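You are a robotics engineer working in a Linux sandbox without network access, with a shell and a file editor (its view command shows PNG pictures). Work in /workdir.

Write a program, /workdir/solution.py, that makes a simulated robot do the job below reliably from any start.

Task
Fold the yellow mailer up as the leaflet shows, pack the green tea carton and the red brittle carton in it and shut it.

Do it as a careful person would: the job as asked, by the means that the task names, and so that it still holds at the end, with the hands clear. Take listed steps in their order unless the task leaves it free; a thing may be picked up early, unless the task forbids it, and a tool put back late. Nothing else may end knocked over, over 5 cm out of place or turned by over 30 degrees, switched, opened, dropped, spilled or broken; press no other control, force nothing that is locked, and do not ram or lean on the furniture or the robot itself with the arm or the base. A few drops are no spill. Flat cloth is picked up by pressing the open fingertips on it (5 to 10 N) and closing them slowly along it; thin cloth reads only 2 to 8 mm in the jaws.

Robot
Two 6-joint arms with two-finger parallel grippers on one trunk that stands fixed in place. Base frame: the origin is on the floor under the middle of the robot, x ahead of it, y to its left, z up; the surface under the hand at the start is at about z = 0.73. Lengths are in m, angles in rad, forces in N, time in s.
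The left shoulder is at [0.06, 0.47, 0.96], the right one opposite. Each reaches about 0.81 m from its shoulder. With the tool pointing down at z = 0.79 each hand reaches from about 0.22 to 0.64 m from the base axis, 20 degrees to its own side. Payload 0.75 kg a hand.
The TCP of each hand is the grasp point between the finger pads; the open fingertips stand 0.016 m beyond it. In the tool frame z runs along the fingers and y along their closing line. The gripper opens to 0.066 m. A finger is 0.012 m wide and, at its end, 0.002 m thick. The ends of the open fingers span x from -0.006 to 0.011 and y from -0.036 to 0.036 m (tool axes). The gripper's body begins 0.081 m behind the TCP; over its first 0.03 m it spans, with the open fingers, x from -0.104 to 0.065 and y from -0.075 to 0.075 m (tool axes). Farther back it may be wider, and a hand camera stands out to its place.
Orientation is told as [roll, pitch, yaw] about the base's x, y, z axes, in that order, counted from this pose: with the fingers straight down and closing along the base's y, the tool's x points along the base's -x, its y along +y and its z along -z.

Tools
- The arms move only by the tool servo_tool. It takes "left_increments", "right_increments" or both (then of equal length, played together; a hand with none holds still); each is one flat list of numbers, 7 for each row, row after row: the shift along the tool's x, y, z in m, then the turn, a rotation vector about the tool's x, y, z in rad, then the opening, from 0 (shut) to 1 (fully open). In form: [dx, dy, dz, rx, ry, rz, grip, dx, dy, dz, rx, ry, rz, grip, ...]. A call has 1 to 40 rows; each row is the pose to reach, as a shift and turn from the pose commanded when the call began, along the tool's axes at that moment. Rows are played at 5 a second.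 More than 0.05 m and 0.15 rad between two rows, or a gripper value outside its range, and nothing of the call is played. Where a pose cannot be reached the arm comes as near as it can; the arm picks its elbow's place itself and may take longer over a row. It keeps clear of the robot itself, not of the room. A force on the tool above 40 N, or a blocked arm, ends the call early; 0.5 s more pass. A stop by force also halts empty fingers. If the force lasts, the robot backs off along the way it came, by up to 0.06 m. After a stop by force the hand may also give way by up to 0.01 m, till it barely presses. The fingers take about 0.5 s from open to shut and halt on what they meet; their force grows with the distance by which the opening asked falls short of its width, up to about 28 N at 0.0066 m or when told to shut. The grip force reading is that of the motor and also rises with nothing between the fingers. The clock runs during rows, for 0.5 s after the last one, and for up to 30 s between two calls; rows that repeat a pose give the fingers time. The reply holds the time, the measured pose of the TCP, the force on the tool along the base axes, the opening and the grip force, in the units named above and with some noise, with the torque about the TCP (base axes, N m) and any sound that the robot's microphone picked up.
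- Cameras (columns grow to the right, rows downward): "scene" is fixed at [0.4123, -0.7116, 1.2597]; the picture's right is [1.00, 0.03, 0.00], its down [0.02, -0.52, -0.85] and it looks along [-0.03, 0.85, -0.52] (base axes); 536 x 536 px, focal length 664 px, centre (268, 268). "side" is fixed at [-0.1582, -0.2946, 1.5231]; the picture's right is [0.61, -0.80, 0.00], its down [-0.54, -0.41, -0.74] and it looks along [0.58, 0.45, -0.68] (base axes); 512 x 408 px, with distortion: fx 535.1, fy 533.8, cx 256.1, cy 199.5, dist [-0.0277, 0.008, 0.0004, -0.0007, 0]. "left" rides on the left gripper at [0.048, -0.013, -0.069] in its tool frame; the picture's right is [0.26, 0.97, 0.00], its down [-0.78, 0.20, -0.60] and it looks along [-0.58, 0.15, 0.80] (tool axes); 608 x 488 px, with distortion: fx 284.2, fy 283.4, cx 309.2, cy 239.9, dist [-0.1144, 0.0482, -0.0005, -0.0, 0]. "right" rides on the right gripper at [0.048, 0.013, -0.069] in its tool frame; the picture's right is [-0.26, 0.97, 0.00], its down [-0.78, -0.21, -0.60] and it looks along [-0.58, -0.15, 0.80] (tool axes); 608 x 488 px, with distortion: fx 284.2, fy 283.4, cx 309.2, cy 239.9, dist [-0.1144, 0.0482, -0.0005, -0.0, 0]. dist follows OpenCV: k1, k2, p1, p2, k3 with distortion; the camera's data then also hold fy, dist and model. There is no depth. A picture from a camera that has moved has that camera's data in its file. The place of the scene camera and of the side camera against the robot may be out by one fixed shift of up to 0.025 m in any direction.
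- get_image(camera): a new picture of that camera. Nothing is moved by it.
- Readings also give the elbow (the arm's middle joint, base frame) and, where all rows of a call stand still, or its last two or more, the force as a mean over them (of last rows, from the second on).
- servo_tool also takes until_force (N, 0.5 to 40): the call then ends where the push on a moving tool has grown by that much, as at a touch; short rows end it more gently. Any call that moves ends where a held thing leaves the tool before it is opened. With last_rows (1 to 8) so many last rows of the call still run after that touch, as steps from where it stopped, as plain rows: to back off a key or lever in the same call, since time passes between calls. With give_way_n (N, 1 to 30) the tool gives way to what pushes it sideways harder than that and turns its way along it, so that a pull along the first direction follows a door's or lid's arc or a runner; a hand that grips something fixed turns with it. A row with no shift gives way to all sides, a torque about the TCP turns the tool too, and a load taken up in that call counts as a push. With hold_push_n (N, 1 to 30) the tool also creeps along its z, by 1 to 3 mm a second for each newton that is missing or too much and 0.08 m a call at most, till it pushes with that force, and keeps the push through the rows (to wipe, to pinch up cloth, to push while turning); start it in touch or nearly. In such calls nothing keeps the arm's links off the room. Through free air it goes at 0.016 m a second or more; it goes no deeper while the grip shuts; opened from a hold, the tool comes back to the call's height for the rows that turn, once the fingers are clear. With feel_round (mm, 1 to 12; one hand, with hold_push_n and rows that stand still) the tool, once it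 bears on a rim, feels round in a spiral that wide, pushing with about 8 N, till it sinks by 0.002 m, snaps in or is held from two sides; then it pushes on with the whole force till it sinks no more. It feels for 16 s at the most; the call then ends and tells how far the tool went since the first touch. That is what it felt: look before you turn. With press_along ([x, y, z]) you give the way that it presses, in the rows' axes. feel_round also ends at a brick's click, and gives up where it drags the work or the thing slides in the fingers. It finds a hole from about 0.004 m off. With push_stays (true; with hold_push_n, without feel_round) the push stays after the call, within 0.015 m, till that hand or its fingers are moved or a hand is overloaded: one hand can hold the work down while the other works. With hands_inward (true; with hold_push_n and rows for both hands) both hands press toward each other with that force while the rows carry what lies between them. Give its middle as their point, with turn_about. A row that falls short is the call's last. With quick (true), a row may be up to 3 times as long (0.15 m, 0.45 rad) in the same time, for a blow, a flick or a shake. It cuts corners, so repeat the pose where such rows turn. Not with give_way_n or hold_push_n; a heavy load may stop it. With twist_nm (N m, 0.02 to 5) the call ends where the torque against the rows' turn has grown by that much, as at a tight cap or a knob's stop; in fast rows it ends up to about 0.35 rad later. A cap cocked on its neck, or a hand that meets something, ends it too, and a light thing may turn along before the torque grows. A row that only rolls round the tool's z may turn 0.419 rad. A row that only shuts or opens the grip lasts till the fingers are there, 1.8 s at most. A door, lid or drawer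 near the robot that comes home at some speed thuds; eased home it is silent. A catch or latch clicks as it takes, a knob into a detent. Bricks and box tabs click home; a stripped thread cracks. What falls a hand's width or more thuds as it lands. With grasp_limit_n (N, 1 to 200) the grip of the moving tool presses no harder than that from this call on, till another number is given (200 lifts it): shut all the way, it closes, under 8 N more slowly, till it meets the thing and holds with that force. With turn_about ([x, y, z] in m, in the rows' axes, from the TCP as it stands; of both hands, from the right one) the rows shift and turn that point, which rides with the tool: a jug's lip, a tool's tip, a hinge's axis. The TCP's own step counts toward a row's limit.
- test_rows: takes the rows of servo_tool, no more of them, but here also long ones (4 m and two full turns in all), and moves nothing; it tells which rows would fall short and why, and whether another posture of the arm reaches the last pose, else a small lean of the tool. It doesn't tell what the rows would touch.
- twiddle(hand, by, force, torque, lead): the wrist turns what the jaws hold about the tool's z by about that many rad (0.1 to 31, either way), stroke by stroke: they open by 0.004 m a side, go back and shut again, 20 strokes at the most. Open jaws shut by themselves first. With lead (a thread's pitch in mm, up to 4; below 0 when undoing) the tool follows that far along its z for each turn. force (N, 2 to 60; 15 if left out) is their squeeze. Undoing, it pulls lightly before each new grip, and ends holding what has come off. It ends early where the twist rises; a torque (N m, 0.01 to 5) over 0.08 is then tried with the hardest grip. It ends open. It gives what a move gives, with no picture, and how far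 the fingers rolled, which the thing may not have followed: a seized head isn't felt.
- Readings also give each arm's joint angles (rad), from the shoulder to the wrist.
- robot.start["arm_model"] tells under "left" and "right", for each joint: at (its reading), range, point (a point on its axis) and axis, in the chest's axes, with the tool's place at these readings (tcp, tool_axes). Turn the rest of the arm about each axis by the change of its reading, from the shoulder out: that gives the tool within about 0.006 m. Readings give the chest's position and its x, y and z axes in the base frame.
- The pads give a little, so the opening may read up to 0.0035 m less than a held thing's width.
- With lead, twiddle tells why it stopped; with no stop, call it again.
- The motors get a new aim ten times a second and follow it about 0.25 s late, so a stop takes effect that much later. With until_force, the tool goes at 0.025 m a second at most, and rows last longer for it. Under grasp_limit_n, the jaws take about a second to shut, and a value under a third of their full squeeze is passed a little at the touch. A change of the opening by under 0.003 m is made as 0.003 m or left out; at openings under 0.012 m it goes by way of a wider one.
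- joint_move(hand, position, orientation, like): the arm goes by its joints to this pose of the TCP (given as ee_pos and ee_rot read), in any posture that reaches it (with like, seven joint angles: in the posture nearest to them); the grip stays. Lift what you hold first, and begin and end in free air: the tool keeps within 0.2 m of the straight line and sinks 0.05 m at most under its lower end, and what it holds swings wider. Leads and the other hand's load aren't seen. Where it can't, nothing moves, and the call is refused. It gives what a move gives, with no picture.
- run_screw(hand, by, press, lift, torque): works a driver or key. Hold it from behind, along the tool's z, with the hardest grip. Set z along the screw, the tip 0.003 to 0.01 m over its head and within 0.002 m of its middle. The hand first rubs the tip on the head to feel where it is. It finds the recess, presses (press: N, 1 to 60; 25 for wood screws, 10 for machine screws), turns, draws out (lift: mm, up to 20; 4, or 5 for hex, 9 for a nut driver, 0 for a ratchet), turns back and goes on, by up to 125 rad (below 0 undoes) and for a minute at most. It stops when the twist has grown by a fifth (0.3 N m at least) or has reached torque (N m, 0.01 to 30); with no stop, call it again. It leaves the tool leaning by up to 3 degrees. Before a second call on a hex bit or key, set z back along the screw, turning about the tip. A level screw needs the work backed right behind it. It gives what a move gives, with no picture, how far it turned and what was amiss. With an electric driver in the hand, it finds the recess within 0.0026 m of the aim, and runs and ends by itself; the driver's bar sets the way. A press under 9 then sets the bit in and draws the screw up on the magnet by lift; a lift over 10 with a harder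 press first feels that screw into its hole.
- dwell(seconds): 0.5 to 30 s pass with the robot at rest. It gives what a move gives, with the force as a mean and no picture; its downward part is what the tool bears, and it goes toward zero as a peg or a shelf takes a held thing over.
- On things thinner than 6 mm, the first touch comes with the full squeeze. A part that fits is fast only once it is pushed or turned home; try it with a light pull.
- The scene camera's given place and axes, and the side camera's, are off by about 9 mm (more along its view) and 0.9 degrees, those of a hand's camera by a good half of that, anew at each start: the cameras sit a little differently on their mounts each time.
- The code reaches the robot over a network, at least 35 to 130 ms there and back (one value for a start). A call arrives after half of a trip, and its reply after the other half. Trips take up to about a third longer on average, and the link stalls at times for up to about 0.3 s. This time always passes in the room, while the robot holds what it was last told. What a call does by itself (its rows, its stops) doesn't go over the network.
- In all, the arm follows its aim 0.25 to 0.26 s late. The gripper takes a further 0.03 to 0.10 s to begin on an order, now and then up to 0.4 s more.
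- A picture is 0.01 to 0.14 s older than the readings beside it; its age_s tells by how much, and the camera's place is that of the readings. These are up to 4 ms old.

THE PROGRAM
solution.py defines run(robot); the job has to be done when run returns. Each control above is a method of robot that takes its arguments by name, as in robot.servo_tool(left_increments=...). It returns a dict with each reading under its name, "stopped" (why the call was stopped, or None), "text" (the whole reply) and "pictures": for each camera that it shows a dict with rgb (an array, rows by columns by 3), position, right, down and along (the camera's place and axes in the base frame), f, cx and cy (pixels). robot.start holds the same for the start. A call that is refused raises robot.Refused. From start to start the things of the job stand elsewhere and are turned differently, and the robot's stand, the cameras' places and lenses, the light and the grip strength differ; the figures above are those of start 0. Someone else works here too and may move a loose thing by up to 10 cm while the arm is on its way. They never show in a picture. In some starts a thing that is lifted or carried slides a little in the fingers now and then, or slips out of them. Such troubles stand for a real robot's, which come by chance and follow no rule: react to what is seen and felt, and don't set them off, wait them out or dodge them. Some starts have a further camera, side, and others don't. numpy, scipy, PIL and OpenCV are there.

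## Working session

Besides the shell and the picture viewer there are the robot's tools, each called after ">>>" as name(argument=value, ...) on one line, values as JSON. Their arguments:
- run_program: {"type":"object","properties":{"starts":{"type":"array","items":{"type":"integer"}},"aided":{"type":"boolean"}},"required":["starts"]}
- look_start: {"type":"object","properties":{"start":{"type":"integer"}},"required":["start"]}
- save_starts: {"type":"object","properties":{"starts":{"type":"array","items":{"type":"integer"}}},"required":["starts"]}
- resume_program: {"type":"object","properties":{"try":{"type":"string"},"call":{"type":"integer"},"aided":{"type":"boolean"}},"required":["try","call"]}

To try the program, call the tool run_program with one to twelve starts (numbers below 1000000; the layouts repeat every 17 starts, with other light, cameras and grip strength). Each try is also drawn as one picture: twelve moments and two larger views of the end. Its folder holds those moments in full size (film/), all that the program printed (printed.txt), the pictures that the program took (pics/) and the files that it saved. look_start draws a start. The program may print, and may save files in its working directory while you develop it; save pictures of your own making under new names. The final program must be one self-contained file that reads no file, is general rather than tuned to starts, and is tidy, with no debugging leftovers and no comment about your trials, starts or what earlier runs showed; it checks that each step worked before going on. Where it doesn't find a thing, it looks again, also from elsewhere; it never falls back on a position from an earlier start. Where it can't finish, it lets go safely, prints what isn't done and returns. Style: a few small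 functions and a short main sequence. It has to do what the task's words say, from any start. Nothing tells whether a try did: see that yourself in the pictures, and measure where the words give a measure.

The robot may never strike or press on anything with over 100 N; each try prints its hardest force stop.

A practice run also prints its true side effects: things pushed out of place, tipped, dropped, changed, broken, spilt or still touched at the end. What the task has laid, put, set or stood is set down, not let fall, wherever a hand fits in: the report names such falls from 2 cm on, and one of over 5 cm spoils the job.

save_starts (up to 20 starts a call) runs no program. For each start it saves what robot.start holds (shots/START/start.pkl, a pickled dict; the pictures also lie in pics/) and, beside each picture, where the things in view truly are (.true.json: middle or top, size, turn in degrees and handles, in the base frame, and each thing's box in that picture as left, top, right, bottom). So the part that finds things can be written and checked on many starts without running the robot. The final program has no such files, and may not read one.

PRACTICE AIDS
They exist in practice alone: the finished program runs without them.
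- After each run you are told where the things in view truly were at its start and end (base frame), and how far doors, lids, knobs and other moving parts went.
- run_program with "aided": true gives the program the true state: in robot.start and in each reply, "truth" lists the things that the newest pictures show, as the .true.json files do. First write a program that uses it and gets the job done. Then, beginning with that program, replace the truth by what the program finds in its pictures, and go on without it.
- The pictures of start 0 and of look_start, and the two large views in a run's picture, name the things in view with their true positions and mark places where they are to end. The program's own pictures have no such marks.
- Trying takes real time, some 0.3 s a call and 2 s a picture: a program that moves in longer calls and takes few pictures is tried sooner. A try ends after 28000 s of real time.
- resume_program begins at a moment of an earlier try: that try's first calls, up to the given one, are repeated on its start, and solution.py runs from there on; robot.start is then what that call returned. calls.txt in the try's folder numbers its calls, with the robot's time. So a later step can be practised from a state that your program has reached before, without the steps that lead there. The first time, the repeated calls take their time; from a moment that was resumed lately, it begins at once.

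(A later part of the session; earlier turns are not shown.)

```bash
cd /workdir; cat p/c_see.py p/d_cell.py
```

```text
# ---------------------------------------------------------------- seeing the mailer

NAMES = list(PANELS)
Edges = namedtuple('Edges', 'panel points outward joins')
Fit = namedtuple('Fit', 'score share place angles cameras information')


def lineage(name):
    return lineage(PANELS[name].parent) + [name] if name else []


def sides_of(outline):
    """Start, end and outward normal of each side of an outline."""
    starts = np.array(outline, float)
    ends = np.roll(starts, -1, axis=0)
    turning = np.sign(np.sum(starts[:, 0] * ends[:, 1] - starts[:, 1] * ends[:, 0]))
    return starts, ends, unit(ends - starts)[:, ::-1] * (turning, -turning)


def make_edges(spacing=4):
    """Points along the panels' outlines and the floor's slots, with the panel that each is joined to."""
    slots = [[(a * 18, b * 84.3), (a * 41.3, b * 84.3), (a * 41.3, b * 89.2), (a * 18, b * 89.2)]
             for a in (1, -1) for b in (1, -1)]
    loops = [(index, panel.outline, 1) for index, panel in enumerate(PANELS.values())] + [(0, slot, -1) for slot in slots]
    found = []
    for index, outline, sign in loops:
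        for start, end, normal in zip(*sides_of(outline)):
            count = int(np.linalg.norm(end - start) / spacing)
            for point in start + np.outer((np.arange(count) + 0.5) / max(count, 1), end - start):
                beyond = [other for other, panel in enumerate(PANELS.values())
                          if cv2.pointPolygonTest(np.float32(panel.outline), tuple(point + 0.7 * normal), False) > 0]
                joins = -2 if sign < 0 else beyond[0] if beyond else -1
                found.append((index, np.r_[point, BOARD / 2] / 1000, np.r_[sign * normal, 0], joins))
    return Edges(*map(np.array, zip(*found)))


EDGES = make_edges()
HULLS = [sides_of(cv2.convexHull(np.float32(panel.outline))[:, 0] / 1000) for panel in PANELS.values()]
HANGS_ON = np.array([[crease in lineage(name) for crease in CREASES] for name in NAMES])


def first_hit(frames, eye, points):
    """Along the ray to each point: how far behind the point the first panel lies, and which it is."""
    parts = np.full((len(NAMES), len(points)), np.inf)
    for name, frame in frames.items():
        index = NAMES.index(name)
        starts, _, normals = HULLS[index]
        origin, rays = apply(inv(frame), eye), (points - eye) @ frame[:3, :3]
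        part = (BOARD / 2000 - origin[2]) / (rays[:, 2] + 1e-12)
        spots = origin[:2] + part[:, None] * rays[:, :2]
        inside = (spots @ normals.T < np.sum(starts * normals, axis=1)).all(axis=1) & (part > 0)
        parts[index, inside] = part[inside]
    behind = (parts.min(axis=0) - 1) * np.linalg.norm(points - eye, axis=1)
    return behind, np.where(np.isfinite(behind), parts.argmin(axis=0), -3)


def disc(radius):
    return cv2.getStructuringElement(cv2.MORPH_ELLIPSE, (2 * radius + 1, 2 * radius + 1))


class View:
    """A picture, what its pixels show, the pose of its camera and the doubt in that pose."""

    def __init__(self, picture, frame, doubt):
        self.frame, self.doubt = frame, np.repeat(doubt, 3)
        self.focal = np.array([picture['f'], picture.get('fy', picture['f'])])
        self.centre, self.distortion = np.array([picture['cx'], picture['cy']]), picture.get('dist', [0] * 5)
        rgb = np.float32(picture['rgb'])
        smooth = cv2.GaussianBlur(rgb, (0, 0), 1.2)
        self.red, self.green, self.blue = np.moveaxis(smooth / (smooth.sum(axis=2, keepdims=True) + 12), 2, 0)
        self.yellow = (self.green - self.blue > 0.17) & (self.red > self.green - 0.06)
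        grey = np.uint8((np.abs(self.red - self.blue) < 0.11) & (np.abs(self.red - self.green) < 0.1))
        self.hidden = cv2.dilate(cv2.morphologyEx(grey, cv2.MORPH_OPEN, disc(5)), disc(4)) > 0
        yellowness = cv2.GaussianBlur(rgb[..., 1] - rgb[..., 2], (0, 0), 0.8)
        weight = cv2.dilate(np.uint8(self.yellow), disc(2)) * ~self.hidden / (cv2.dilate(yellowness, disc(3)).clip(0) + 15)
        self.slopes = np.dstack([cv2.Sobel(yellowness, -1, *way) / 4 * weight for way in ((1, 0), (0, 1))])

    def project(self, points, frame=None):
        """Pixels of points in the base frame; far outside the picture for those not ahead of the camera."""
        local = apply(inv(self.frame if frame is None else frame), points)
        flat = local[..., :2] / np.maximum(local[..., 2:], 1e-4)
        square = np.sum(flat ** 2, axis=-1, keepdims=True).clip(0, 4)
        k1, k2, p1, p2, _ = self.distortion
        flat = flat * (1 + k1 * square + k2 * square ** 2 + 2 * flat.clip(-2, 2) @ [[p2], [p1]]) + square * [p2, p1]
        return (flat * self.focal + self.centre).clip(-9000, 9000)

    def sample(self, image, pixels, outside=0):
        pixels = np.float32(pixels)
        return cv2.remap(np.float32(image) if image.dtype == bool else image, pixels.reshape(-1, *pixels.shape[-2:]),
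                         None, cv2.INTER_LINEAR, borderValue=outside).reshape(*pixels.shape[:-1], *image.shape[2:])

    def outline(self, frames, camera):
        """The mailer's edges that the camera should show: panel, place, outward direction and more."""
        eye = camera[:3, 3]
        edges = Edges(*(column[np.isin(EDGES.panel, [NAMES.index(name) for name in frames])] for column in EDGES))
        every = np.array([frames.get(name, np.zeros((4, 4))) for name in NAMES])
        stack = every[edges.panel]
        points = np.einsum('nij,nj->ni', stack[:, :3, :3], edges.points) + stack[:, :3, 3]
        outward, faces = np.einsum('nij,nj->ni', stack[:, :3, :3], edges.outward), stack[:, :3, 2]
        rays, along = unit(points - eye), np.cross(faces, outward)
        across, facing = unit(np.cross(along, rays)), np.sum(faces * rays, axis=1)
        across *= np.sign(np.sum(across * outward, axis=1))[:, None]
        behind, met = first_hit(frames, eye, points + 0.0035 * across)
        crease = edges.joins >= 0
        shown = (first_hit(frames, eye, points - 0.0015 * outward)[0] > -0.002) & (np.abs(facing) > 0.1)
        shown &= (edges.joins == -2) | (behind > 0.003)
        shown &= ~crease | (facing * np.sum(every[edges.joins, :3, 2] * rays, axis=1) < 0)
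        points = points + BOARD / 2000 * np.where(crease[:, None], across, -np.sign(facing)[:, None] * faces)
        either = (met >= 0) & (edges.joins != -2) & (crease | (np.sum(outward * rays, axis=1) > -0.2))
        shown &= self.sample(self.hidden, self.project(points, camera), 1) < 0.1
        return [column[shown] for column in (edges.panel, points, across, along, either)]

    def match(self, frames, camera, reach):
        """Seeks each edge within reach (m) in the picture.

        Gives the panels, the points, how the pixel miss changes as a point moves, the miss, the pixels
        per metre, each edge's weight and how clearly it was found.
        """
        panels, points, across, along, either = self.outline(frames, camera)
        if not len(points):
            return panels, points, points, *np.zeros((4, 0))
        pixels = self.project(points, camera)
        change = np.stack([self.project(points + step, camera) - pixels for step in np.eye(3) * 1e-4], axis=2) / 1e-4
        tangent = np.einsum('nij,nj->ni', change, along)
        normal = unit(tangent)[:, ::-1] * (1, -1)
        scale = np.einsum('ni,nij,nj->n', normal, change, across)
        normal, scale = normal * np.sign(scale)[:, None], np.abs(scale)
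        window = np.clip(reach * scale, 1.5, 45)[:, None]
        steps = np.arange(-1.3 * window.max() - 1, 1.3 * window.max() + 1, 0.6)
        slopes = self.sample(self.slopes, pixels[:, None] + steps[:, None] * normal[:, None])
        drop = -np.sum(slopes * normal[:, None], axis=2)
        drop = np.where(either[:, None], np.abs(drop), drop.clip(0)) * (drop / (np.linalg.norm(slopes, axis=2) + 1e-6)) ** 6
        peaks = (drop >= np.roll(drop, 1, axis=1)) & (drop >= np.roll(drop, -1, axis=1))
        clear = peaks * np.clip((drop - 0.03) / np.where(either, 0.08, 0.2)[:, None], 0, 1) * np.exp(-(steps / window) ** 2)
        best, rows = (clear * (1 + drop)).argmax(axis=1).clip(1, len(steps) - 2), np.arange(len(points))
        before, peak, after = (drop[rows, best + side] for side in (-1, 0, 1))
        miss = steps[best] + 0.3 * np.clip((before - after) / np.minimum(before - 2 * peak + after, -1e-6), -1, 1)
        weight = np.minimum(1, np.linalg.norm(tangent, axis=1) * 0.004 / 6)
        return panels, points, np.einsum('ni,nij->nj', normal, change), miss, scale, weight, clear[rows, best]


def rate(views, cameras, frames, reach):
    """How well the pictures bear out the mailer's edges, and the share of them that is found."""
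    matches = [view.match(frames, camera, reach) for view, camera in zip(views, cameras)]
    found, sought = sum(match[5] @ match[6] for match in matches), sum(match[5].sum() for match in matches)
    return found - 0.3 * sought, found / (sought + 5)


def fit(views, place, angles, doubt, reaches, unknown=()):
    """Fits the mailer's place, its creases and the cameras' poses to the edges in the views.

    The doubt is that of the place (6 numbers) and of the creases; panels on unknown creases are left out.
    """
    spread = np.concatenate([doubt] + [view.doubt for view in views])
    state, first = np.zeros(len(spread)), len(doubt)

    def model():
        bent = {name: angles[name] + np.degrees(change) for name, change in zip(CREASES, state[6:])}
        frames = panel_frames(moved(place, state[:6]), bent)
        cameras = [moved(view.frame, change) for view, change in zip(views, state[first:].reshape(-1, 6))]
        return bent, frames, {name: frames[name] for name in NAMES if not set(lineage(name)) & set(unknown)}, cameras
    for reach in reaches:
        _, frames, known, cameras = model()
        hinges = np.array([apply(frames[name], np.r_[PANELS[name].hinge, BOARD / 2] / 1000) for name in CREASES])
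        axes = np.array([frames[name][:3, :3] @ PANELS[name].axis for name in CREASES])
        blocks = []
        for index, (view, camera) in enumerate(zip(views, cameras)):
            panels, points, sense, miss, scale, weight, clear = view.match(known, camera, reach)
            rows = np.zeros((len(points), len(state)))
            rows[:, :6] = np.c_[sense, np.cross(points - frames['floor'][:3, 3], sense)]
            rows[:, 6:first] = np.einsum('ni,nci->nc', sense, np.cross(axes, points[:, None] - hinges)) * HANGS_ON[panels]
            rows[:, first + 6 * index:][:, :6] = -np.c_[sense, np.cross(points - camera[:3, 3], sense)]
            noise = np.hypot(0.4, scale * reach / 4)
            blocks.append((rows / noise[:, None], miss / noise, weight * np.sqrt(clear) / 3))
        rows, misses, weights = (np.concatenate(column) for column in zip(*blocks))
        change = np.zeros(len(state))
        for _ in range(6):
            weighted = rows.T * weights / (1 + (misses - rows @ change) ** 2)
            information = weighted @ rows + np.diag(spread ** -2.)
            change = np.linalg.solve(information, weighted @ misses - state / spread ** 2)
        state += change
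    bent, frames, known, cameras = model()
    score, share = rate(views, cameras, known, 0.002)
    return Fit(score - np.sum((state / spread) ** 2) / 2, share, frames['floor'], bent, cameras, information)


def seek(views, angles):
    """The place on the table at which the mailer, folded as it is, covers the most yellow."""
    lattice = np.mgrid[-117:290:18, -225:226:18].reshape(2, -1).T
    points = []
    for name, frame in panel_frames(np.eye(4), angles).items():
        starts, _, normals = HULLS[NAMES.index(name)]
        inside = (lattice / 1000 @ normals.T < np.sum(starts * normals, axis=1)).all(axis=1)
        points += list(apply(frame, np.pad(lattice[inside] / 1000, ((0, 0), (0, 1)))))
    votes = [np.float32(2 * view.yellow - 1) * ~view.hidden for view in views]
    best = (0, 0.36, 0.14, 0)
    for shifts, turns in ((np.linspace(-0.18, 0.18, 19), np.arange(-90, 91, 10)), (np.linspace(-0.02, 0.02, 9), np.arange(-10, 11, 2))):
        spots = np.array([(best[1] + x, best[2] + y, 0) for x in shifts for y in shifts])
        found = []
        for degrees in best[3] + turns:
            spread = spots[:, None] + apply(on_table(0, 0, degrees), points)
            cover = sum(view.sample(vote, view.project(spread)).mean(axis=1) for view, vote in zip(views, votes))
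            found.append((cover.max(), *spots[cover.argmax(), :2], degrees))
        best = max(found)
    if best[0] < 0.1:
        raise Trouble('the mailer is not in sight')
    return on_table(*best[1:])


# ---------------------------------------------------------------- seeing the table and the cartons

GRID_STEP = 0.003
GRID = np.mgrid[0.1:0.85:GRID_STEP, -0.35:0.75:GRID_STEP].transpose(1, 2, 0)
Carton = namedtuple('Carton', 'name side size')
CARTONS = (Carton('red brittle carton', 'right', np.array([0.110, 0.042, 0.017])),
           Carton('green tea carton', 'left', np.array([0.105, 0.044, 0.019])))


def from_above(view, mask, height=0.):
    """A mask of the picture, laid out over the grid at a height above the table."""
    return view.sample(mask, view.project(np.dstack([GRID, np.full(GRID.shape[:2], TABLE + height)]))) > 0.5


def carton_mask(view, carton):
    if carton.name.startswith('red'):
        mask = view.red - 2 * view.green + view.blue > 0.24
    else:
        mask = (view.green - view.red > 0.13) & (view.green > view.blue - 0.02)
    return cv2.morphologyEx(np.uint8(mask), cv2.MORPH_OPEN, disc(1))


def free_table(views, place):
    """The grid's cells that some view shows as bare table, or as covered by a carton or the blank alone."""
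    free = np.zeros(GRID.shape[:2], np.uint8)
    for view in views:
        wood = ~view.hidden & ~view.yellow & (view.red - view.blue > 0.11) & (view.red - view.green > 0.04)
        free |= from_above(view, wood | (carton_mask(view, CARTONS[0]) | carton_mask(view, CARTONS[1])).astype(bool))
    for panel in PANELS.values():
        corners = apply(place, np.pad(np.array(panel.outline) / 1000, ((0, 0), (0, 1))))[:, :2]
        cv2.fillPoly(free, [np.int32((corners - GRID[0, 0]) / GRID_STEP)[:, ::-1]], 1)
    return cv2.morphologyEx(free, cv2.MORPH_CLOSE, disc(2))


def carton_corners(carton, place):
    return apply(place, np.mgrid[-0.5:1, -0.5:1, 0:2].reshape(3, -1).T * carton.size)


def fit_carton(view, carton, mask, place):
    """Fits the carton's silhouette to the patch of its colour. Gives the mean miss (m) and the place."""
    corners = view.project(carton_corners(carton, place))
    near = cv2.fillConvexPoly(np.zeros_like(mask), cv2.convexHull(np.int32(corners)), 1)
    count, labels = cv2.connectedComponents(mask)
    pixels = np.argwhere(np.isin(labels, np.unique(labels[(near & mask) > 0])))[:, ::-1]
    if len(pixels) < 40:
        return np.inf, place
    ways = np.array([(np.cos(turn), np.sin(turn)) for turn in np.linspace(0, 2 * np.pi, 48, endpoint=False)])
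    outermost = pixels[(pixels @ ways.T).argmax(axis=0)]
    cut_off = view.sample(view.hidden, outermost + 3 * ways, 1) > 0.5
    scale = view.focal[0] / np.linalg.norm(place[:3, 3] - view.frame[:3, 3])

    def misses(change):
        model = view.project(carton_corners(carton, moved(place, np.r_[change[:2], 0, 0, 0, change[2]])))
        miss = (np.sum(outermost * ways, axis=1) + 0.5 - (model @ ways.T).max(axis=0)) / scale
        return np.where(cut_off, miss.clip(0), miss)
    change = least_squares(misses, np.zeros(3), x_scale=(1, 1, 20), loss='soft_l1', f_scale=0.001).x
    miss = np.abs(misses(change)).mean() + 0.006 * cut_off.mean() + 0.7 / scale
    return miss, moved(place, np.r_[change[:2], 0, 0, 0, change[2]])


def find_carton(views, carton, height=0.):
    """The carton's place (the middle of its underside) if it lies flat at this height, else None."""
    found = [(0.008, None)]
    for view in views:
        mask = carton_mask(view, carton)
        plan = cv2.morphologyEx(np.uint8(from_above(view, mask > 0, height + carton.size[2] / 2)), cv2.MORPH_CLOSE, disc(3))
        for contour in cv2.findContours(plan, cv2.RETR_EXTERNAL, cv2.CHAIN_APPROX_SIMPLE)[0]:
            middle, (width, length), degrees = cv2.minAreaRect(contour[..., ::-1].copy())
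            if 0.06 < max(width, length) * GRID_STEP < 0.17 and 0.025 < min(width, length) * GRID_STEP < 0.1:
                start = on_table(*GRID[0, 0] + np.array(middle) * GRID_STEP, degrees + 90 * (length > width))
                found.append(fit_carton(view, carton, mask, pose((0, 0, height)) @ start))
    return min(found, key=lambda candidate: candidate[0])[1]


# ---------------------------------------------------------------- the cell

class Cell:
    """The robot and what is known of the mailer."""

    clicks = 0

    def __init__(self, robot):
        self.robot, self.reply = robot, robot.start
        self.arms = {side: Arm(robot.start, side) for side in SIDES}
        self.place, self.angles = None, dict.fromkeys(CREASES, 0.)
        self.fixed = {name: camera_pose(picture) for name, picture in robot.start['pictures'].items() if name not in SIDES}

    def view(self, camera, doubt=(0.002, 0.005)):
        picture = self.robot.get_image(camera=camera)['pictures'][camera]
        frame = self.fixed[camera] if camera in self.fixed else self.arms[camera].where() @ self.arms[camera].mount
        return View(picture, frame, doubt)

    def frames(self, **changes):
        return panel_frames(self.place, {**self.angles, **changes})

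    def move(self, carrying=False, options=None, **keys):
        """Takes one hand or both through their keys."""
        routes = {side: self.arms[side].route(way) for side, way in keys.items()}
        while any(routes.values()):
            count = min(40, max(map(len, routes.values())))
            rows = {side: (route + route[-1:] * count)[:count] for side, route in routes.items() if route}
            numbers = {side + '_increments': self.arms[side].increments(rows[side]) for side in rows}
            self.reply = self.robot.servo_tool(**numbers, **(options or {}))
            for arm in self.arms.values():
                arm.read(self.reply)
            self.clicks += self.reply['text'].count('click')
            stop = self.reply['stopped']
            if 'out of reach' in self.reply['text']: print('OUT OF REACH')
            if stop:
                for arm in self.arms.values():
                    arm.restart()
                if carrying or 'left the tool' not in stop:
                    raise Trouble(stop)
                count = int(re.search(r'row (\d+)', self.reply['text']).group(1))
            routes = {side: routes[side][count:] for side in rows}
            if stop:
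                routes = {side: self.arms[side].rejoin(route or rows[side][-1:]) for side, route in routes.items()}


# ---------------------------------------------------------------- calibration

FLAT = dict.fromkeys(CREASES, 0.)
RIGID = np.full(6 + len(CREASES), 1e-6)
NARROWING = (0.02, 0.014, 0.01, 0.006, 0.004, 0.0025, 0.0015, 0.0015)
CALIBRATION_POSES = (((0.02, 0.14, 0.19), -80, 25, 180), ((0, 0.13, 0.09), -90, 35, 115), ((0.04, 0.14, 0.08), -85, 45, -130),
                     ((-0.01, 0.15, 0.11), -140, 20, -155), ((0.06, 0.14, 0.07), -100, 62, -100), ((0.02, 0.15, 0.11), -75, 18, 140))
Sighting = namedtuple('Sighting', 'side joints camera weights')


def place_camera(view, place, search):
    """The pose of a view's camera in the frame of the flat blank, and the weights of its errors."""
    starts = [place] + ([seek([view], FLAT)] if search else [])
    best = max((fit([view], start, FLAT, RIGID, NARROWING) for start in starts), key=lambda found: found.score)
    if best.score < 15 or best.share < 0.5:
        raise Trouble('the flat mailer is not seen clearly')
    spread = np.linalg.inv(best.information[-6:, -6:]) + np.diag(np.repeat([0.0004, 0.002], 3) ** 2)
    return inv(best.place) @ best.cameras[0], np.linalg.cholesky(np.linalg.inv(spread)).T


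def adjust_arms(cell, sightings, mounts, place):
    """Finds the joint offsets, the camera mounts and the blank's place that explain the sightings."""
    spread = np.r_[np.tile([.015, .015, .015, .05, .04, .05, .004, .004, .009, .008, .008, .008], 2), .03, .03, .05]

    def misses(scaled):
        values = scaled * spread
        for (side, arm), own in zip(cell.arms.items(), values[:24].reshape(2, 12)):
            arm.offsets, arm.mount = own[:6], mounts[side] @ pose(own[6:9], exp(own[9:]))
        cell.place = moved(place, np.r_[values[24:26], 0, 0, 0, values[26]])
        return np.concatenate([scaled] + [
            weights @ gap(cell.arms[side].forward(joints + cell.arms[side].offsets) @ cell.arms[side].mount, cell.place @ camera)
            for side, joints, camera, weights in sightings])
    before = {side: arm.offsets for side, arm in cell.arms.items()}
    left_over = misses(least_squares(misses, np.zeros(len(spread)), loss='soft_l1', f_scale=2).x)[len(spread):]
    for side, arm in cell.arms.items():
        arm.goal = arm.goal + arm.offsets - before[side]
    return np.sqrt(np.mean(left_over.reshape(-1, 6) ** 2, axis=1))


def calibrate(cell):
    """Looks at the flat blank from several poses to learn where the hands truly are. Gives the views."""
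    mounts = {side: arm.mount for side, arm in cell.arms.items()}
    place = cell.place = seek([cell.view(camera) for camera in (*cell.fixed, *SIDES)], FLAT)
    middle = pose([np.clip(place[0, 3], 0.32, 0.36), np.clip(place[1, 3], 0.08, 0.13), TABLE])
    sightings, views = [], []
    for number, (tip, *posture) in enumerate(CALIBRATION_POSES):
        cell.move(**{side: [key(side, middle, np.array(tip) * 1000, *posture, grip=1, step=None)] for side in SIDES})
        for side, arm in cell.arms.items():
            view = cell.view(side, (0.012, 0.05) if number < 2 else (0.005, 0.02))
            try:
                sightings.append(Sighting(side, arm.joints, *place_camera(view, cell.place, number < 2)))
                views.append(view)
            except Trouble:
                print('no sighting', number, side); continue
        misfit = adjust_arms(cell, sightings, mounts, place)
    print('misfit', misfit.round(1))
    for name in list(cell.fixed):
        try:
            cell.fixed[name] = cell.place @ place_camera(cell.view(name, (0.015, 0.015)), cell.place, True)[0]
        except Trouble:
            del cell.fixed[name]; print('dropped', name)
    for view, sighting in zip(views, sightings):
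        view.frame = cell.place @ sighting.camera
    return views


# ---------------------------------------------------------------- keeping track of the mailer

def recognise(views, place, angles, loose):
    """Fits the mailer to the views; the loose creases may have any angle."""
    doubt = np.r_[0.02, 0.02, 0.0005, 0.003, 0.003, 0.1, np.radians([1 + min(5, abs(angles[name]) / 3) for name in CREASES])]
    found = fit(views, place, angles, doubt, NARROWING, loose)
    if found.share < 0.6:
        starts = [seek(views, angles)]
        found = max([found] + [fit(views, start, angles, doubt, NARROWING, loose) for start in starts], key=lambda one: one.score)
    if not loose:
        return found
    angles = dict(found.angles)
    for number, crease in enumerate(loose):
        def support(degrees):
            frames = panel_frames(found.place, {**angles, crease: degrees})
            known = {name: frames[name] for name in NAMES if not set(lineage(name)) & set(loose[number + 1:])}
            return rate(views, found.cameras, known, 0.004)[0]
        angles[crease] = max(range(-12, 121, 4), key=support)
        doubt[6 + CREASES.index(crease)] = 0.1
    return fit(views, found.place, angles, doubt, NARROWING[3:])


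def survey(cell, side, *loose):
    """Looks where the mailer is, as this side's hand sees it above all, and how its creases are bent."""
    views = [cell.view(side, (0.001, 0.004)), cell.view(OTHER[side], (0.0025, 0.006))]
    views += [cell.view(name, (0.003, 0.001)) for name in cell.fixed]
    found = recognise(views, cell.place, cell.angles, loose); logged(cell, views, loose, found)
    if found.score < 15:
        raise Trouble('the mailer is not seen clearly')
    cell.place, cell.angles = on_table(*found.place[:2, 3], heading(found.place)), found.angles
```

```bash
cd /workdir; cat p/f_fold.py p/g_pack.py
```

```text
# ---------------------------------------------------------------- folding

UP = np.array([0., 0., 1.])
LIGHT, GENTLE, FIRM = ({'grasp_limit_n': force} for force in (4, 7, 200))


def swung(panel, point, angles):
    """Where a point of the flat blank (mm) lies in the mailer's frame at these crease angles."""
    return apply(panel_frames(np.eye(4), angles)[panel], np.array(point) / 1000) * 1000


def away(cell, side, distance=0.06):
    """Keys that ease a hand's push and draw it straight back along its fingers."""
    arm = cell.arms[side]
    here = arm.forward(arm.goal)
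    return [Key(here @ pose((0, 0, -back)), arm.grip, np.zeros(3), 0.03) for back in (0, distance)]


def shifted(cell, side, shift, step=30):
    """A key that shifts a hand (mm, along the base axes) and eases its push."""
    arm = cell.arms[side]
    return Key(pose(np.array(shift) / 1000) @ arm.forward(arm.goal), arm.grip, np.zeros(3), step / 1000)


def press(cell, side, x, y, toward, lean, spin, grip=0., force=22):
    """Keys that hold the blank down with the fingertips."""
    def at(height, **more):
        return key(side, cell.place, (x, y + (height - BOARD) * np.tan(np.radians(lean)) / 2, height), toward, lean, spin, grip, **more)
    return [at(90, step=None), at(12, step=30), at(BOARD, step=5), at(BOARD, push=-UP * force)]


def drag(cell, target):
    """Slides the blank over the table under the fingertips of both hands."""
    here = cell.place

    def tip(side, place, height):
        spots = [np.array([x, SIDES[side] * y, height]) / 1000 for x, y in ((0, 130), (85, 120), (185, 115))]
        return apply(place, next(spot for spot in spots if apply(here, spot)[0] > max(0.275, here[0, 3] - 0.045)))

    def at(side, place, height, push=(0, 0, 0), step=12):
        return key(side, pose(tip(side, place, height)), (0, 0, 0), -90, 25 if side == 'left' else 42, 180, push=push, step=step)
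    cell.move(**{side: [at(side, here, 90, step=None)] for side in SIDES})
    ways = {side: [at(side, here, 14, step=38), at(side, here, BOARD, step=4), at(side, here, BOARD, -UP * 7)] for side in SIDES}
    for side, way in ways.items():
        shift = (tip(side, target, 0) - tip(side, here, 0)) * (1, SIDES[side], 1)
        pull = 2.5 * shift / max(np.linalg.norm(shift), 0.01) - UP * 7
        for part in np.linspace(0, 1, 13)[1:]:
            change = part * gap(target, here)
            way.append(at(side, pose(here[:3, 3] + change[:3], exp(change[3:]) @ here[:3, :3]), BOARD, pull, 30))
        way += [way[-1], at(side, target, BOARD, -UP * 4), at(side, target, BOARD), at(side, target, 90, step=30)]
    cell.move(**ways)
    cell.place = target
    survey(cell, 'left')


def pry(cell, flap, edge, toward, force, angle=48):
    """Bends a flat flap up by pushing on its cut edge with one left fingertip, along the flap."""
    out = -np.array([np.cos(np.radians(toward)), np.sin(np.radians(toward)), 0])
    edge = np.array([*edge, 0.])
    length = (edge - (*PANELS[flap].hinge, 0)) @ out
    hinge = edge - length * out

    def at(tip, push=(0, 0, 0), step=5, lean=4):
        return key('left', cell.place, tip, toward, lean, 180, 1, 1, push, step)

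    def arc(degrees, share=1., beyond=1):
        along = out * np.cos(np.radians(degrees)) + UP * np.sin(np.radians(degrees))
        return at(hinge + along * (length + beyond), -along * force * share, 5 if beyond == 1 else 15, np.interp(degrees, (0, 50), (4, 12)))
    cell.move(left=[at(edge + out * 12 + UP * 70, step=None)])
    survey(cell, 'left')
    way = [at(edge + out * 12 + UP * 4, step=20), at(edge + out * 5, step=3), at(edge + out, -out * 2 - UP, 2), at(edge + out, -out * force - UP)]
    cell.move(left=way + [arc(degrees) for degrees in range(0, angle + 1, 4)]); say(cell, 'pried', 'left')
    cell.move(left=[arc(angle, 0.5), arc(angle, 0), arc(angle, 0, 30)])
    survey(cell, 'left', flap)


def push_front_wall(cell, angle, wait):
    slope = np.array([np.sin(np.radians(16.5)), 0, -np.cos(np.radians(16.5))])

    def at(wall, shift=(0, 0, 0), force=0., step=12):
        hinge, along = np.array([-56.5, -15, 1]), np.array([-np.cos(np.radians(wall)), 0, np.sin(np.radians(wall))])
        tip = hinge + along * 64.5 + np.interp(wall, (50, 74), (9, 17)) * (slope if wall < 74 else -along) + shift
        frame = cell.place @ pose(tip / 1000) @ about((-1, 0, 0), np.interp(wall, (60, 110), (0, 15)))
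        return key('left', frame, (0, 0, 0), 0, 12, 180, 1, 1, -along * force, step)
    now = cell.angles['front wall']
    way = [at(now, (-14, 0, 30), step=20), at(now, (-12, 0, 0)), at(now, step=4)]
    way += [at(wall, force=np.interp(wall, (40, 60), (3, 0)), step=7) for wall in np.linspace(now, 74, 9)]
    way += [at(wall) for wall in np.linspace(74, angle, 7)[1:]] + [at(angle)] * 5 * wait
    cell.move(left=way); say(cell, 'over', 'left')
    cell.move(left=[at(wall, step=20) for wall in np.linspace(angle, 74, 5)] + [at(74, (-5, 0, 55), step=25)])


def swing_lid(cell, angle, wait):
    def at(wall, y, lean, z=0., lid=None, step=14):
        angles = {'back wall': wall, 'lid': min(10, wall / 4) if lid is None else lid}
        frame = cell.place @ pose(swung('lid', (160, y, z), angles) / 1000) @ about((0, -1, 0), min(1.2 * wall, 78))
        return key('left', frame, (0, 0, 0), -95, lean, 180, 1, 1, step=step)
    way = [at(0, 175, 55, 50, step=None), at(0, 152, 55, 3), at(0, 104, 55, 2.5, step=8), at(10, 92, 62, step=8), at(22, 80, 74), at(38, 70, 86)]
    way += [at(wall, 70, 88) for wall in np.linspace(38, angle, 8)[1:]] + [at(angle, 70, 88)] * 5 * wait
    cell.move(left=way); say(cell, 'swung', 'left')
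    way = [at(wall, 70, 88, -10, 0, 25) for wall in np.linspace(angle, angle / 2, 4)]
    cell.move(left=way + [at(angle / 2, 175, 88, -15, 0, step=30)])


def behind_lid(cell, wall, gap=2., y=68, step=14):
    """A key with the shut left fingers behind the back wall."""
    tip = swung('back wall', (np.interp(wall, (90, 130), (144, 112)), y, -gap), {'back wall': wall})
    toward, lean = np.interp(wall, (60, 100), (-100, -117)), np.interp(wall, (100, 160), (82, 48))
    return key('left', cell.place, tip, toward, lean, -108, step=step)


def beside(cell, side, spin=180):
    return key(side, cell.place, (0, 180, 130), -90, 40, spin, step=None)


def reach_behind_lid(cell):
    now = cell.angles['back wall']
    return [beside(cell, 'left', -140), behind_lid(cell, now + 10, 30, 200, step=None),
            behind_lid(cell, now, 18, 170, step=30), behind_lid(cell, now, 14, step=20)]


def crease_front_wall(cell, tilt, twist):
    """Holds the flat front wall down and lifts the rest by the left wing, so that the wall's crease takes a set.

    The wing, which was bent to get under the lid, is bent back meanwhile.
    """
    def at(tilt, wing, grip=0., y=100, step=14):
        frames = panel_frames(about((0, -1, 0), tilt, (*PANELS['front wall'].hinge, 0)), {**cell.angles, 'left lid wing': wing})
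        return key('left', cell.place @ frames['left lid wing'], (178, y, BOARD / 2), -97, 90, 180, grip, step=step)
    now = cell.angles['left lid wing']
    cell.move(right=press(cell, 'right', -84, 60, -88, 45, -90, force=20))
    way = [beside(cell, 'left'), at(0, now, 1, 165, None), at(0, now, 1, step=20)] + [at(0, now, grip) for grip in (0.6, 0.3, 0, 0, 0)]
    way += [at(part * tilt, now * (1 - part)) for part in np.linspace(0, 1, 8)[1:]] + [at(tilt, -twist / 2)] + [at(tilt, -twist)] * 8
    cell.move(left=way); say(cell, 'tilted', 'left')
    way = [at(part * tilt, 0, step=22) for part in np.linspace(1, 0, 5)] + [at(0, 0, grip) for grip in (0.4, 0.8, 0.8)]
    cell.move(left=way + [at(0, 0, 0.8, 165, 25), beside(cell, 'left')])
    cell.move(right=away(cell, 'right', 0.1))


def push_back_wall(cell, angle, wait):
    now = cell.angles['back wall']
    way = reach_behind_lid(cell) + [behind_lid(cell, wall) for wall in np.linspace(now, angle, 12)] + [behind_lid(cell, angle)] * 5 * wait
    cell.move(left=way); say(cell, 'over', 'left')
    way = [behind_lid(cell, wall, step=22) for wall in np.linspace(angle, angle / 2, 6)]
    cell.move(left=way + [behind_lid(cell, angle / 2, 12, 180, step=30), beside(cell, 'left')])


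def pinch_front_wall(cell, side, height=0., grip=0., force=12., **more):
    return key(side, cell.place, (-56.5, 42, 42 + height), -90, 32, -90, grip, push=-UP * force, **more)


def take_front_wall(cell, side):
    return [pinch_front_wall(cell, side, 60, 0.7, 0, step=None), pinch_front_wall(cell, side, 0, 0.7, 0, step=20),
            *[pinch_front_wall(cell, side, 0, grip, 0) for grip in (0.3, 0, 0, 0)], pinch_front_wall(cell, side)]


def leave_front_wall(cell, side):
    return [pinch_front_wall(cell, side, 0, grip, 0) for grip in (0, 0.3, 0.6, 0.6)] + [pinch_front_wall(cell, side, 60, 0.6, 0, step=25)]


def pinch_back_wall(cell, side, wall, back=0., grip=0., force=0., **more):
    frame = cell.place @ about((0, -1, 0), wall - 90, (56.5, 0, BOARD / 2))
    held = key(side, frame, (56.5, 74, 49), -90, 68, -90, grip, push=-UP * force, **more)
    return held._replace(pose=held.pose @ pose((0, 0, -back / 1000)))


def take_back_wall(cell, side):
    """Keys that pinch the back wall past its flat ear and stand it upright."""
    now = cell.angles['back wall']
    way = [pinch_back_wall(cell, side, now, 85, 0.8, step=None), pinch_back_wall(cell, side, now, 0, 0.8, step=20)]
    way += [pinch_back_wall(cell, side, now, 0, grip) for grip in (0.4, 0, 0, 0)]
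    return way + [pinch_back_wall(cell, side, wall) for wall in np.linspace(now, 87, 4)] + [pinch_back_wall(cell, side, 87, force=12)]


def leave_back_wall(cell, side):
    return [pinch_back_wall(cell, side, 86, 0, grip) for grip in (0, 0.3, 0.7, 0.7)] + [pinch_back_wall(cell, side, 86, 85, 0.7, step=25)]


def push_ear(cell, side, end, angle, wait):
    wall, ear, sign = end + ' wall', f'left {end} ear', 1 if end == 'back' else -1
    height, lean, spin = (12, 53, 180) if end == 'back' else (22, 54, -110)

    def at(turn, z=0., step=10, shift=(0, 0, 0)):
        tip = swung(ear, (sign * (56.5 + height), 132, z), {wall: cell.angles[wall], ear: turn})
        return key(side, cell.place, tip + shift, -90 + sign * np.interp(turn, (60, 150), (0, 14 if end == 'back' else 5)), lean, spin, step=step)
    now = cell.angles[f'{side} {end} ear']
    way = [at(now, -18, None, (0, 60, 70)), at(now, -18, 30, (0, 25, 0)), at(now, -18, 15)]
    way += [at(turn, np.interp(turn, (0, 90, 150), (-6, -1, -4))) for turn in np.linspace(now, angle, 11)[1:]]
    cell.move(**{side: way + way[-1:] * 5 * wait}); say(cell, 'ear over', side)
    way = [at(turn, -3, 18) for turn in np.linspace(angle, angle / 2, 5)]
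    cell.move(**{side: way + [at(angle / 2, -3, 35, (0, 90, 60))]})


def chain_point(outer, top, reach, z=0.):
    angles = {'left outer wall': outer, 'left wall top': top / 2, 'left inner wall': top / 2}
    return swung('left inner wall', (0, 165 + reach, z), angles)


def raise_side(cell, side, wait):
    other, sign = OTHER[side], SIDES[side]

    def at(tip, step=14):
        return key(side, cell.place, tip + np.array([-12, 0, 0]), -90, 50, 180, 1, 1, step=step)

    def holding(degrees, aside, force=0):
        held = pinch_front_wall(cell, other, force=force)
        change = pose((0, -sign * aside / 1000, degrees / 1000)) @ about((sign, 0, 0), degrees, (0, -sign * 93, 0))
        return held._replace(pose=cell.place @ change @ inv(cell.place) @ held.pose, step=0.007)
    cell.move(**{other: [holding(0, 0), holding(6, 0), holding(6, 40)], side: [at((0, 208, 70), None)]})
    cell.move(**{side: [at((0, 208, 4)), at((0, 192, 4), 10)]}); say(cell, 'lifted', side)
    cell.move(**{other: [holding(6, 0), holding(0, 0), holding(0, 0, 12)]}); say(cell, 'down', side)
    way = [at(chain_point(outer, np.interp(outer, (0, 90), (10, 30)), 24)) for outer in np.linspace(0, 90, 10)]
    way += [at(chain_point(92, 45, 22))] * 5 * wait
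    cell.move(**{side: way}); say(cell, 'up', side)
    rest = chain_point(45, 15, 22, -12)
    cell.move(**{side: [at(chain_point(70, 30, 22), 20), at(rest, 20), at(rest + (0, 75, 25), 25)]})


def roll_side(cell, side):
    """Rolls the raised side over the ears with one finger, backs it with the other and squeezes its tabs to the slots."""
    def jaws(tip, grip=1., **more):
        frame = cell.place @ pose(np.array([2, SIDES[side] * tip[1], tip[2]]) / 1000) @ about((0, -1, 0), 26)
        return key(side, frame, (0, 0, 0), -90, 0, 180, grip, -1, **{'step': 9, **more})

    def astride(grip, z=12):
        return jaws((0, 95 - max(66 * grip, 5), z), grip)
    way = [jaws((0, 205, 130), step=None), jaws((0, 215, 55), step=25), jaws((0, 150, 68), step=14), jaws((0, 100, 82), step=12), jaws((0, 78, 88))]
    for turn in np.linspace(50, 158, 12):
        tip = chain_point(90, turn, np.interp(turn, (50, 90, 140, 158), (32, 50, 54, 61)), -1)
        way.append(jaws(tip, min(1, (np.interp(turn, (95, 125), (120, 97)) - tip[1]) / 66)))
    cell.move(**{side: way + [astride(grip) for grip in (0.42, 0.35, 0.28)]})
    clicks = cell.clicks
    for _ in range(3):
        cell.move(options=FIRM, **{side: [astride(grip) for grip in (0.2, 0.1, 0, 0, 0)]}); say(cell, 'squeeze', side)
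        cell.move(options=LIGHT, **{side: [astride(0)] * 3}); say(cell, 'light', side)
        cell.move(**{side: [astride(0)._replace(push=-UP * force) for force in (8, 14, 20, 20, 10, 0)]}); say(cell, 'slid', side)
        if cell.clicks > clicks:
            break
    cell.move(options=FIRM, **{side: [astride(grip) for grip in (0.25, 0.4, 0.4)] + [astride(0.4, 85)._replace(step=0.02)]}); say(cell, 'out', side)
    way = [jaws((0, 86, 82), 0)] * 3 + [jaws((0, 86, 67), 0, step=4)] + [jaws((0, 86, 67), 0, push=-UP * 20)] * 3
    cell.move(**{side: way + [jaws((0, 86, 67), 0), jaws((0, 86, 125), 0, step=20)]}); say(cell, 'seated', side)


def bring(cell, target):
    """Drags the blank until it lies at the target."""
    for _ in range(4):
        drag(cell, target)
        miss = np.abs(gap(cell.place, target))
        if miss[:2].max() < 0.008 and miss[5] < 0.05:
            return
    raise Trouble('the mailer does not slide into place')


def slide_box(cell, side, target):
    """Slides the box, which the hand holds by its front wall, to the target."""
    ease = pinch_front_wall(cell, side, force=0)
    cell.place = target
    cell.move(**{side: [ease, pinch_front_wall(cell, side, force=0)]})


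# ---------------------------------------------------------------- the cartons

HAND = np.array([(x, y, 16 - height) for x, half, height in ((28, 75, 97), (-28, 75, 97), (65, 25, 85), (-112, 22, 115), (-112, 22, 155))
                 for y in (half, -half)]) / 1000
PARKING = {'right': on_table(0.56, -0.135, 0), 'left': on_table(0.42, 0.5, 0)}
LOOKOUTS = {'right': ((0.42, -0.15), (0.3, -0.08), (0.52, -0.05)), 'left': ((0.4, 0.45), (0.3, 0.5), (0.5, 0.3))}
HALF_TURN = about((0, 0, 1), 180)


def room_for(hand):
    """How far the hand's body stays from the robot's own front and from the things to the right."""
    points = apply(hand.pose, HAND)
    above = np.maximum(points[:, 2] - TABLE - 0.1, 0) * 2
    return min(np.min(points[:, 0] - 0.16), np.min(0.64 - points[:, 0]), np.min(points[:, 1] + 0.25 + above), 0.05)


def locate(cell, carton):
    """Where a carton lies on the table; the hand goes looking for it where no camera shows it."""
    side = carton.side
    for spot in (None, *LOOKOUTS[side]):
        if spot:
            cell.move(**{side: [key(side, pose((*spot, TABLE)), (0, 0, 170), -10, 20, 180, 1, step=None)]})
        place = find_carton([cell.view(camera) for camera in (side, *cell.fixed)], carton)
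        if place is not None:
            return place
    raise Trouble(f'the {carton.name} is not in sight')


def hold_on(carton, place, height=0., grip=0., **more):
    """A key with the fingers across the carton, leaning along it."""
    return key(carton.side, place, (0, 0, 7 + height), 0, 14 if carton.side == 'right' else 0, -90, grip, **more)


def best_grasp(cell, carton, place, targets):
    """Chooses how the hand is turned on the carton, and which way round to put it down."""
    arm = cell.arms[carton.side]
    for tilts in ((0,), (9, -9), (16, -16)):
        found = []
        for end, tilt, target in product((np.eye(4), HALF_TURN), tilts, targets):
            turn = end @ about((1, 0, 0), tilt, (0, 0, 7))
            keys = [hold_on(carton, place @ turn, 100, step=None), hold_on(carton, place @ turn, -5, step=40),
                    hold_on(carton, target, 80, step=40), hold_on(carton, target, step=40)]
            with suppress(Trouble):
                found.append((room_for(keys[1]) - len(arm.route(keys)) * 1e-4, turn, target))
        if found:
            return max(found, key=lambda option: option[0])[1:]
    raise Trouble(f'the {carton.name} is out of reach')


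def pick_up(cell, carton, targets):
    """Grasps a carton on the table. Gives the frame of the grasp and the target that suits it."""
    side, place, opened = carton.side, locate(cell, carton), (carton.size[1] + 0.017) / OPENING
    for _ in range(4):
        turn, target = best_grasp(cell, carton, place, targets)
        cell.move(**{side: [hold_on(carton, place @ turn, 100, 1, step=None), hold_on(carton, place @ turn, 70, 1, step=25)]})
        seen = find_carton([cell.view(side)], carton)
        seen = locate(cell, carton) if seen is None else seen
        seen = seen if seen[:3, 0] @ place[:3, 0] > 0 else seen @ HALF_TURN
        change, place = np.abs(gap(seen, place)), seen
        if change[:2].max() < 0.02 and change[5] < 0.15:
            break
    place = place @ turn
    cell.move(**{side: [hold_on(carton, place, 25, opened, step=20), hold_on(carton, place, 0, opened, step=8)]})
    cell.move(options=GENTLE, **{side: [hold_on(carton, place)] * 7}); say(cell, 'gripped', side); sayc(cell, carton, place)
    if abs(cell.arms[side].width - carton.size[1] + 0.001) > 0.005:
        raise Trouble(f'the {carton.name} is not in the fingers')
    return place, target


def carry(cell, carton, place, target, over=()):
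    """Carries the held carton to the target, low or by way of some places; sets it down and lets go."""
    side, opened = carton.side, (carton.size[1] + 0.007) / OPENING
    way = [hold_on(carton, place, 15, step=10)] + [hold_on(carton, pose(spot, target[:3, :3]), step=25) for spot in over]
    cell.move(True, **{side: way + [hold_on(carton, target, 15, step=20)]})
    cell.move(True, **{side: [hold_on(carton, target, 6, step=8), hold_on(carton, target, step=4, push=-UP * 2)]}); say(cell, 'set', side)
    out = hold_on(carton, pose(over[-1], target[:3, :3]) if len(over) else target, 30 if len(over) else 100, opened, step=25)
    cell.move(options=FIRM, **{side: [hold_on(carton, target, 0, opened)] * 3 + [hold_on(carton, target, 20, opened, step=10), out]})
    sayc(cell, carton, target)


def in_the_way(carton, place):
    corners = carton_corners(carton, place)
    if carton.side == 'left':
        return corners[:, 1].min() < 0.39
    return corners[:, 0].min() < 0.49 or corners[:, 1].max() > -0.08


def park(cell, carton):
    """Puts a carton aside if it lies where the blank or the hands will pass."""
    if in_the_way(carton, locate(cell, carton)):
        spot = PARKING[carton.side]
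        carry(cell, carton, *pick_up(cell, carton, [spot, spot @ HALF_TURN]))


def pack(cell, carton, level):
    spot, sign = cell.place @ pose((-0.007, 0, level), exp((0, 0, np.pi / 2))), SIDES[carton.side]
    over = apply(cell.place, [(-0.02, sign * 0.175, 0.015), (-0.02, sign * 0.175, 0.085), (-0.018, 0, 0.085)])
    carry(cell, carton, *pick_up(cell, carton, [spot] if carton.side == 'right' else [spot, spot @ HALF_TURN]), over)
    cell.move(**{carton.side: [shifted(cell, carton.side, (0, sign * 160, 0))]})
```

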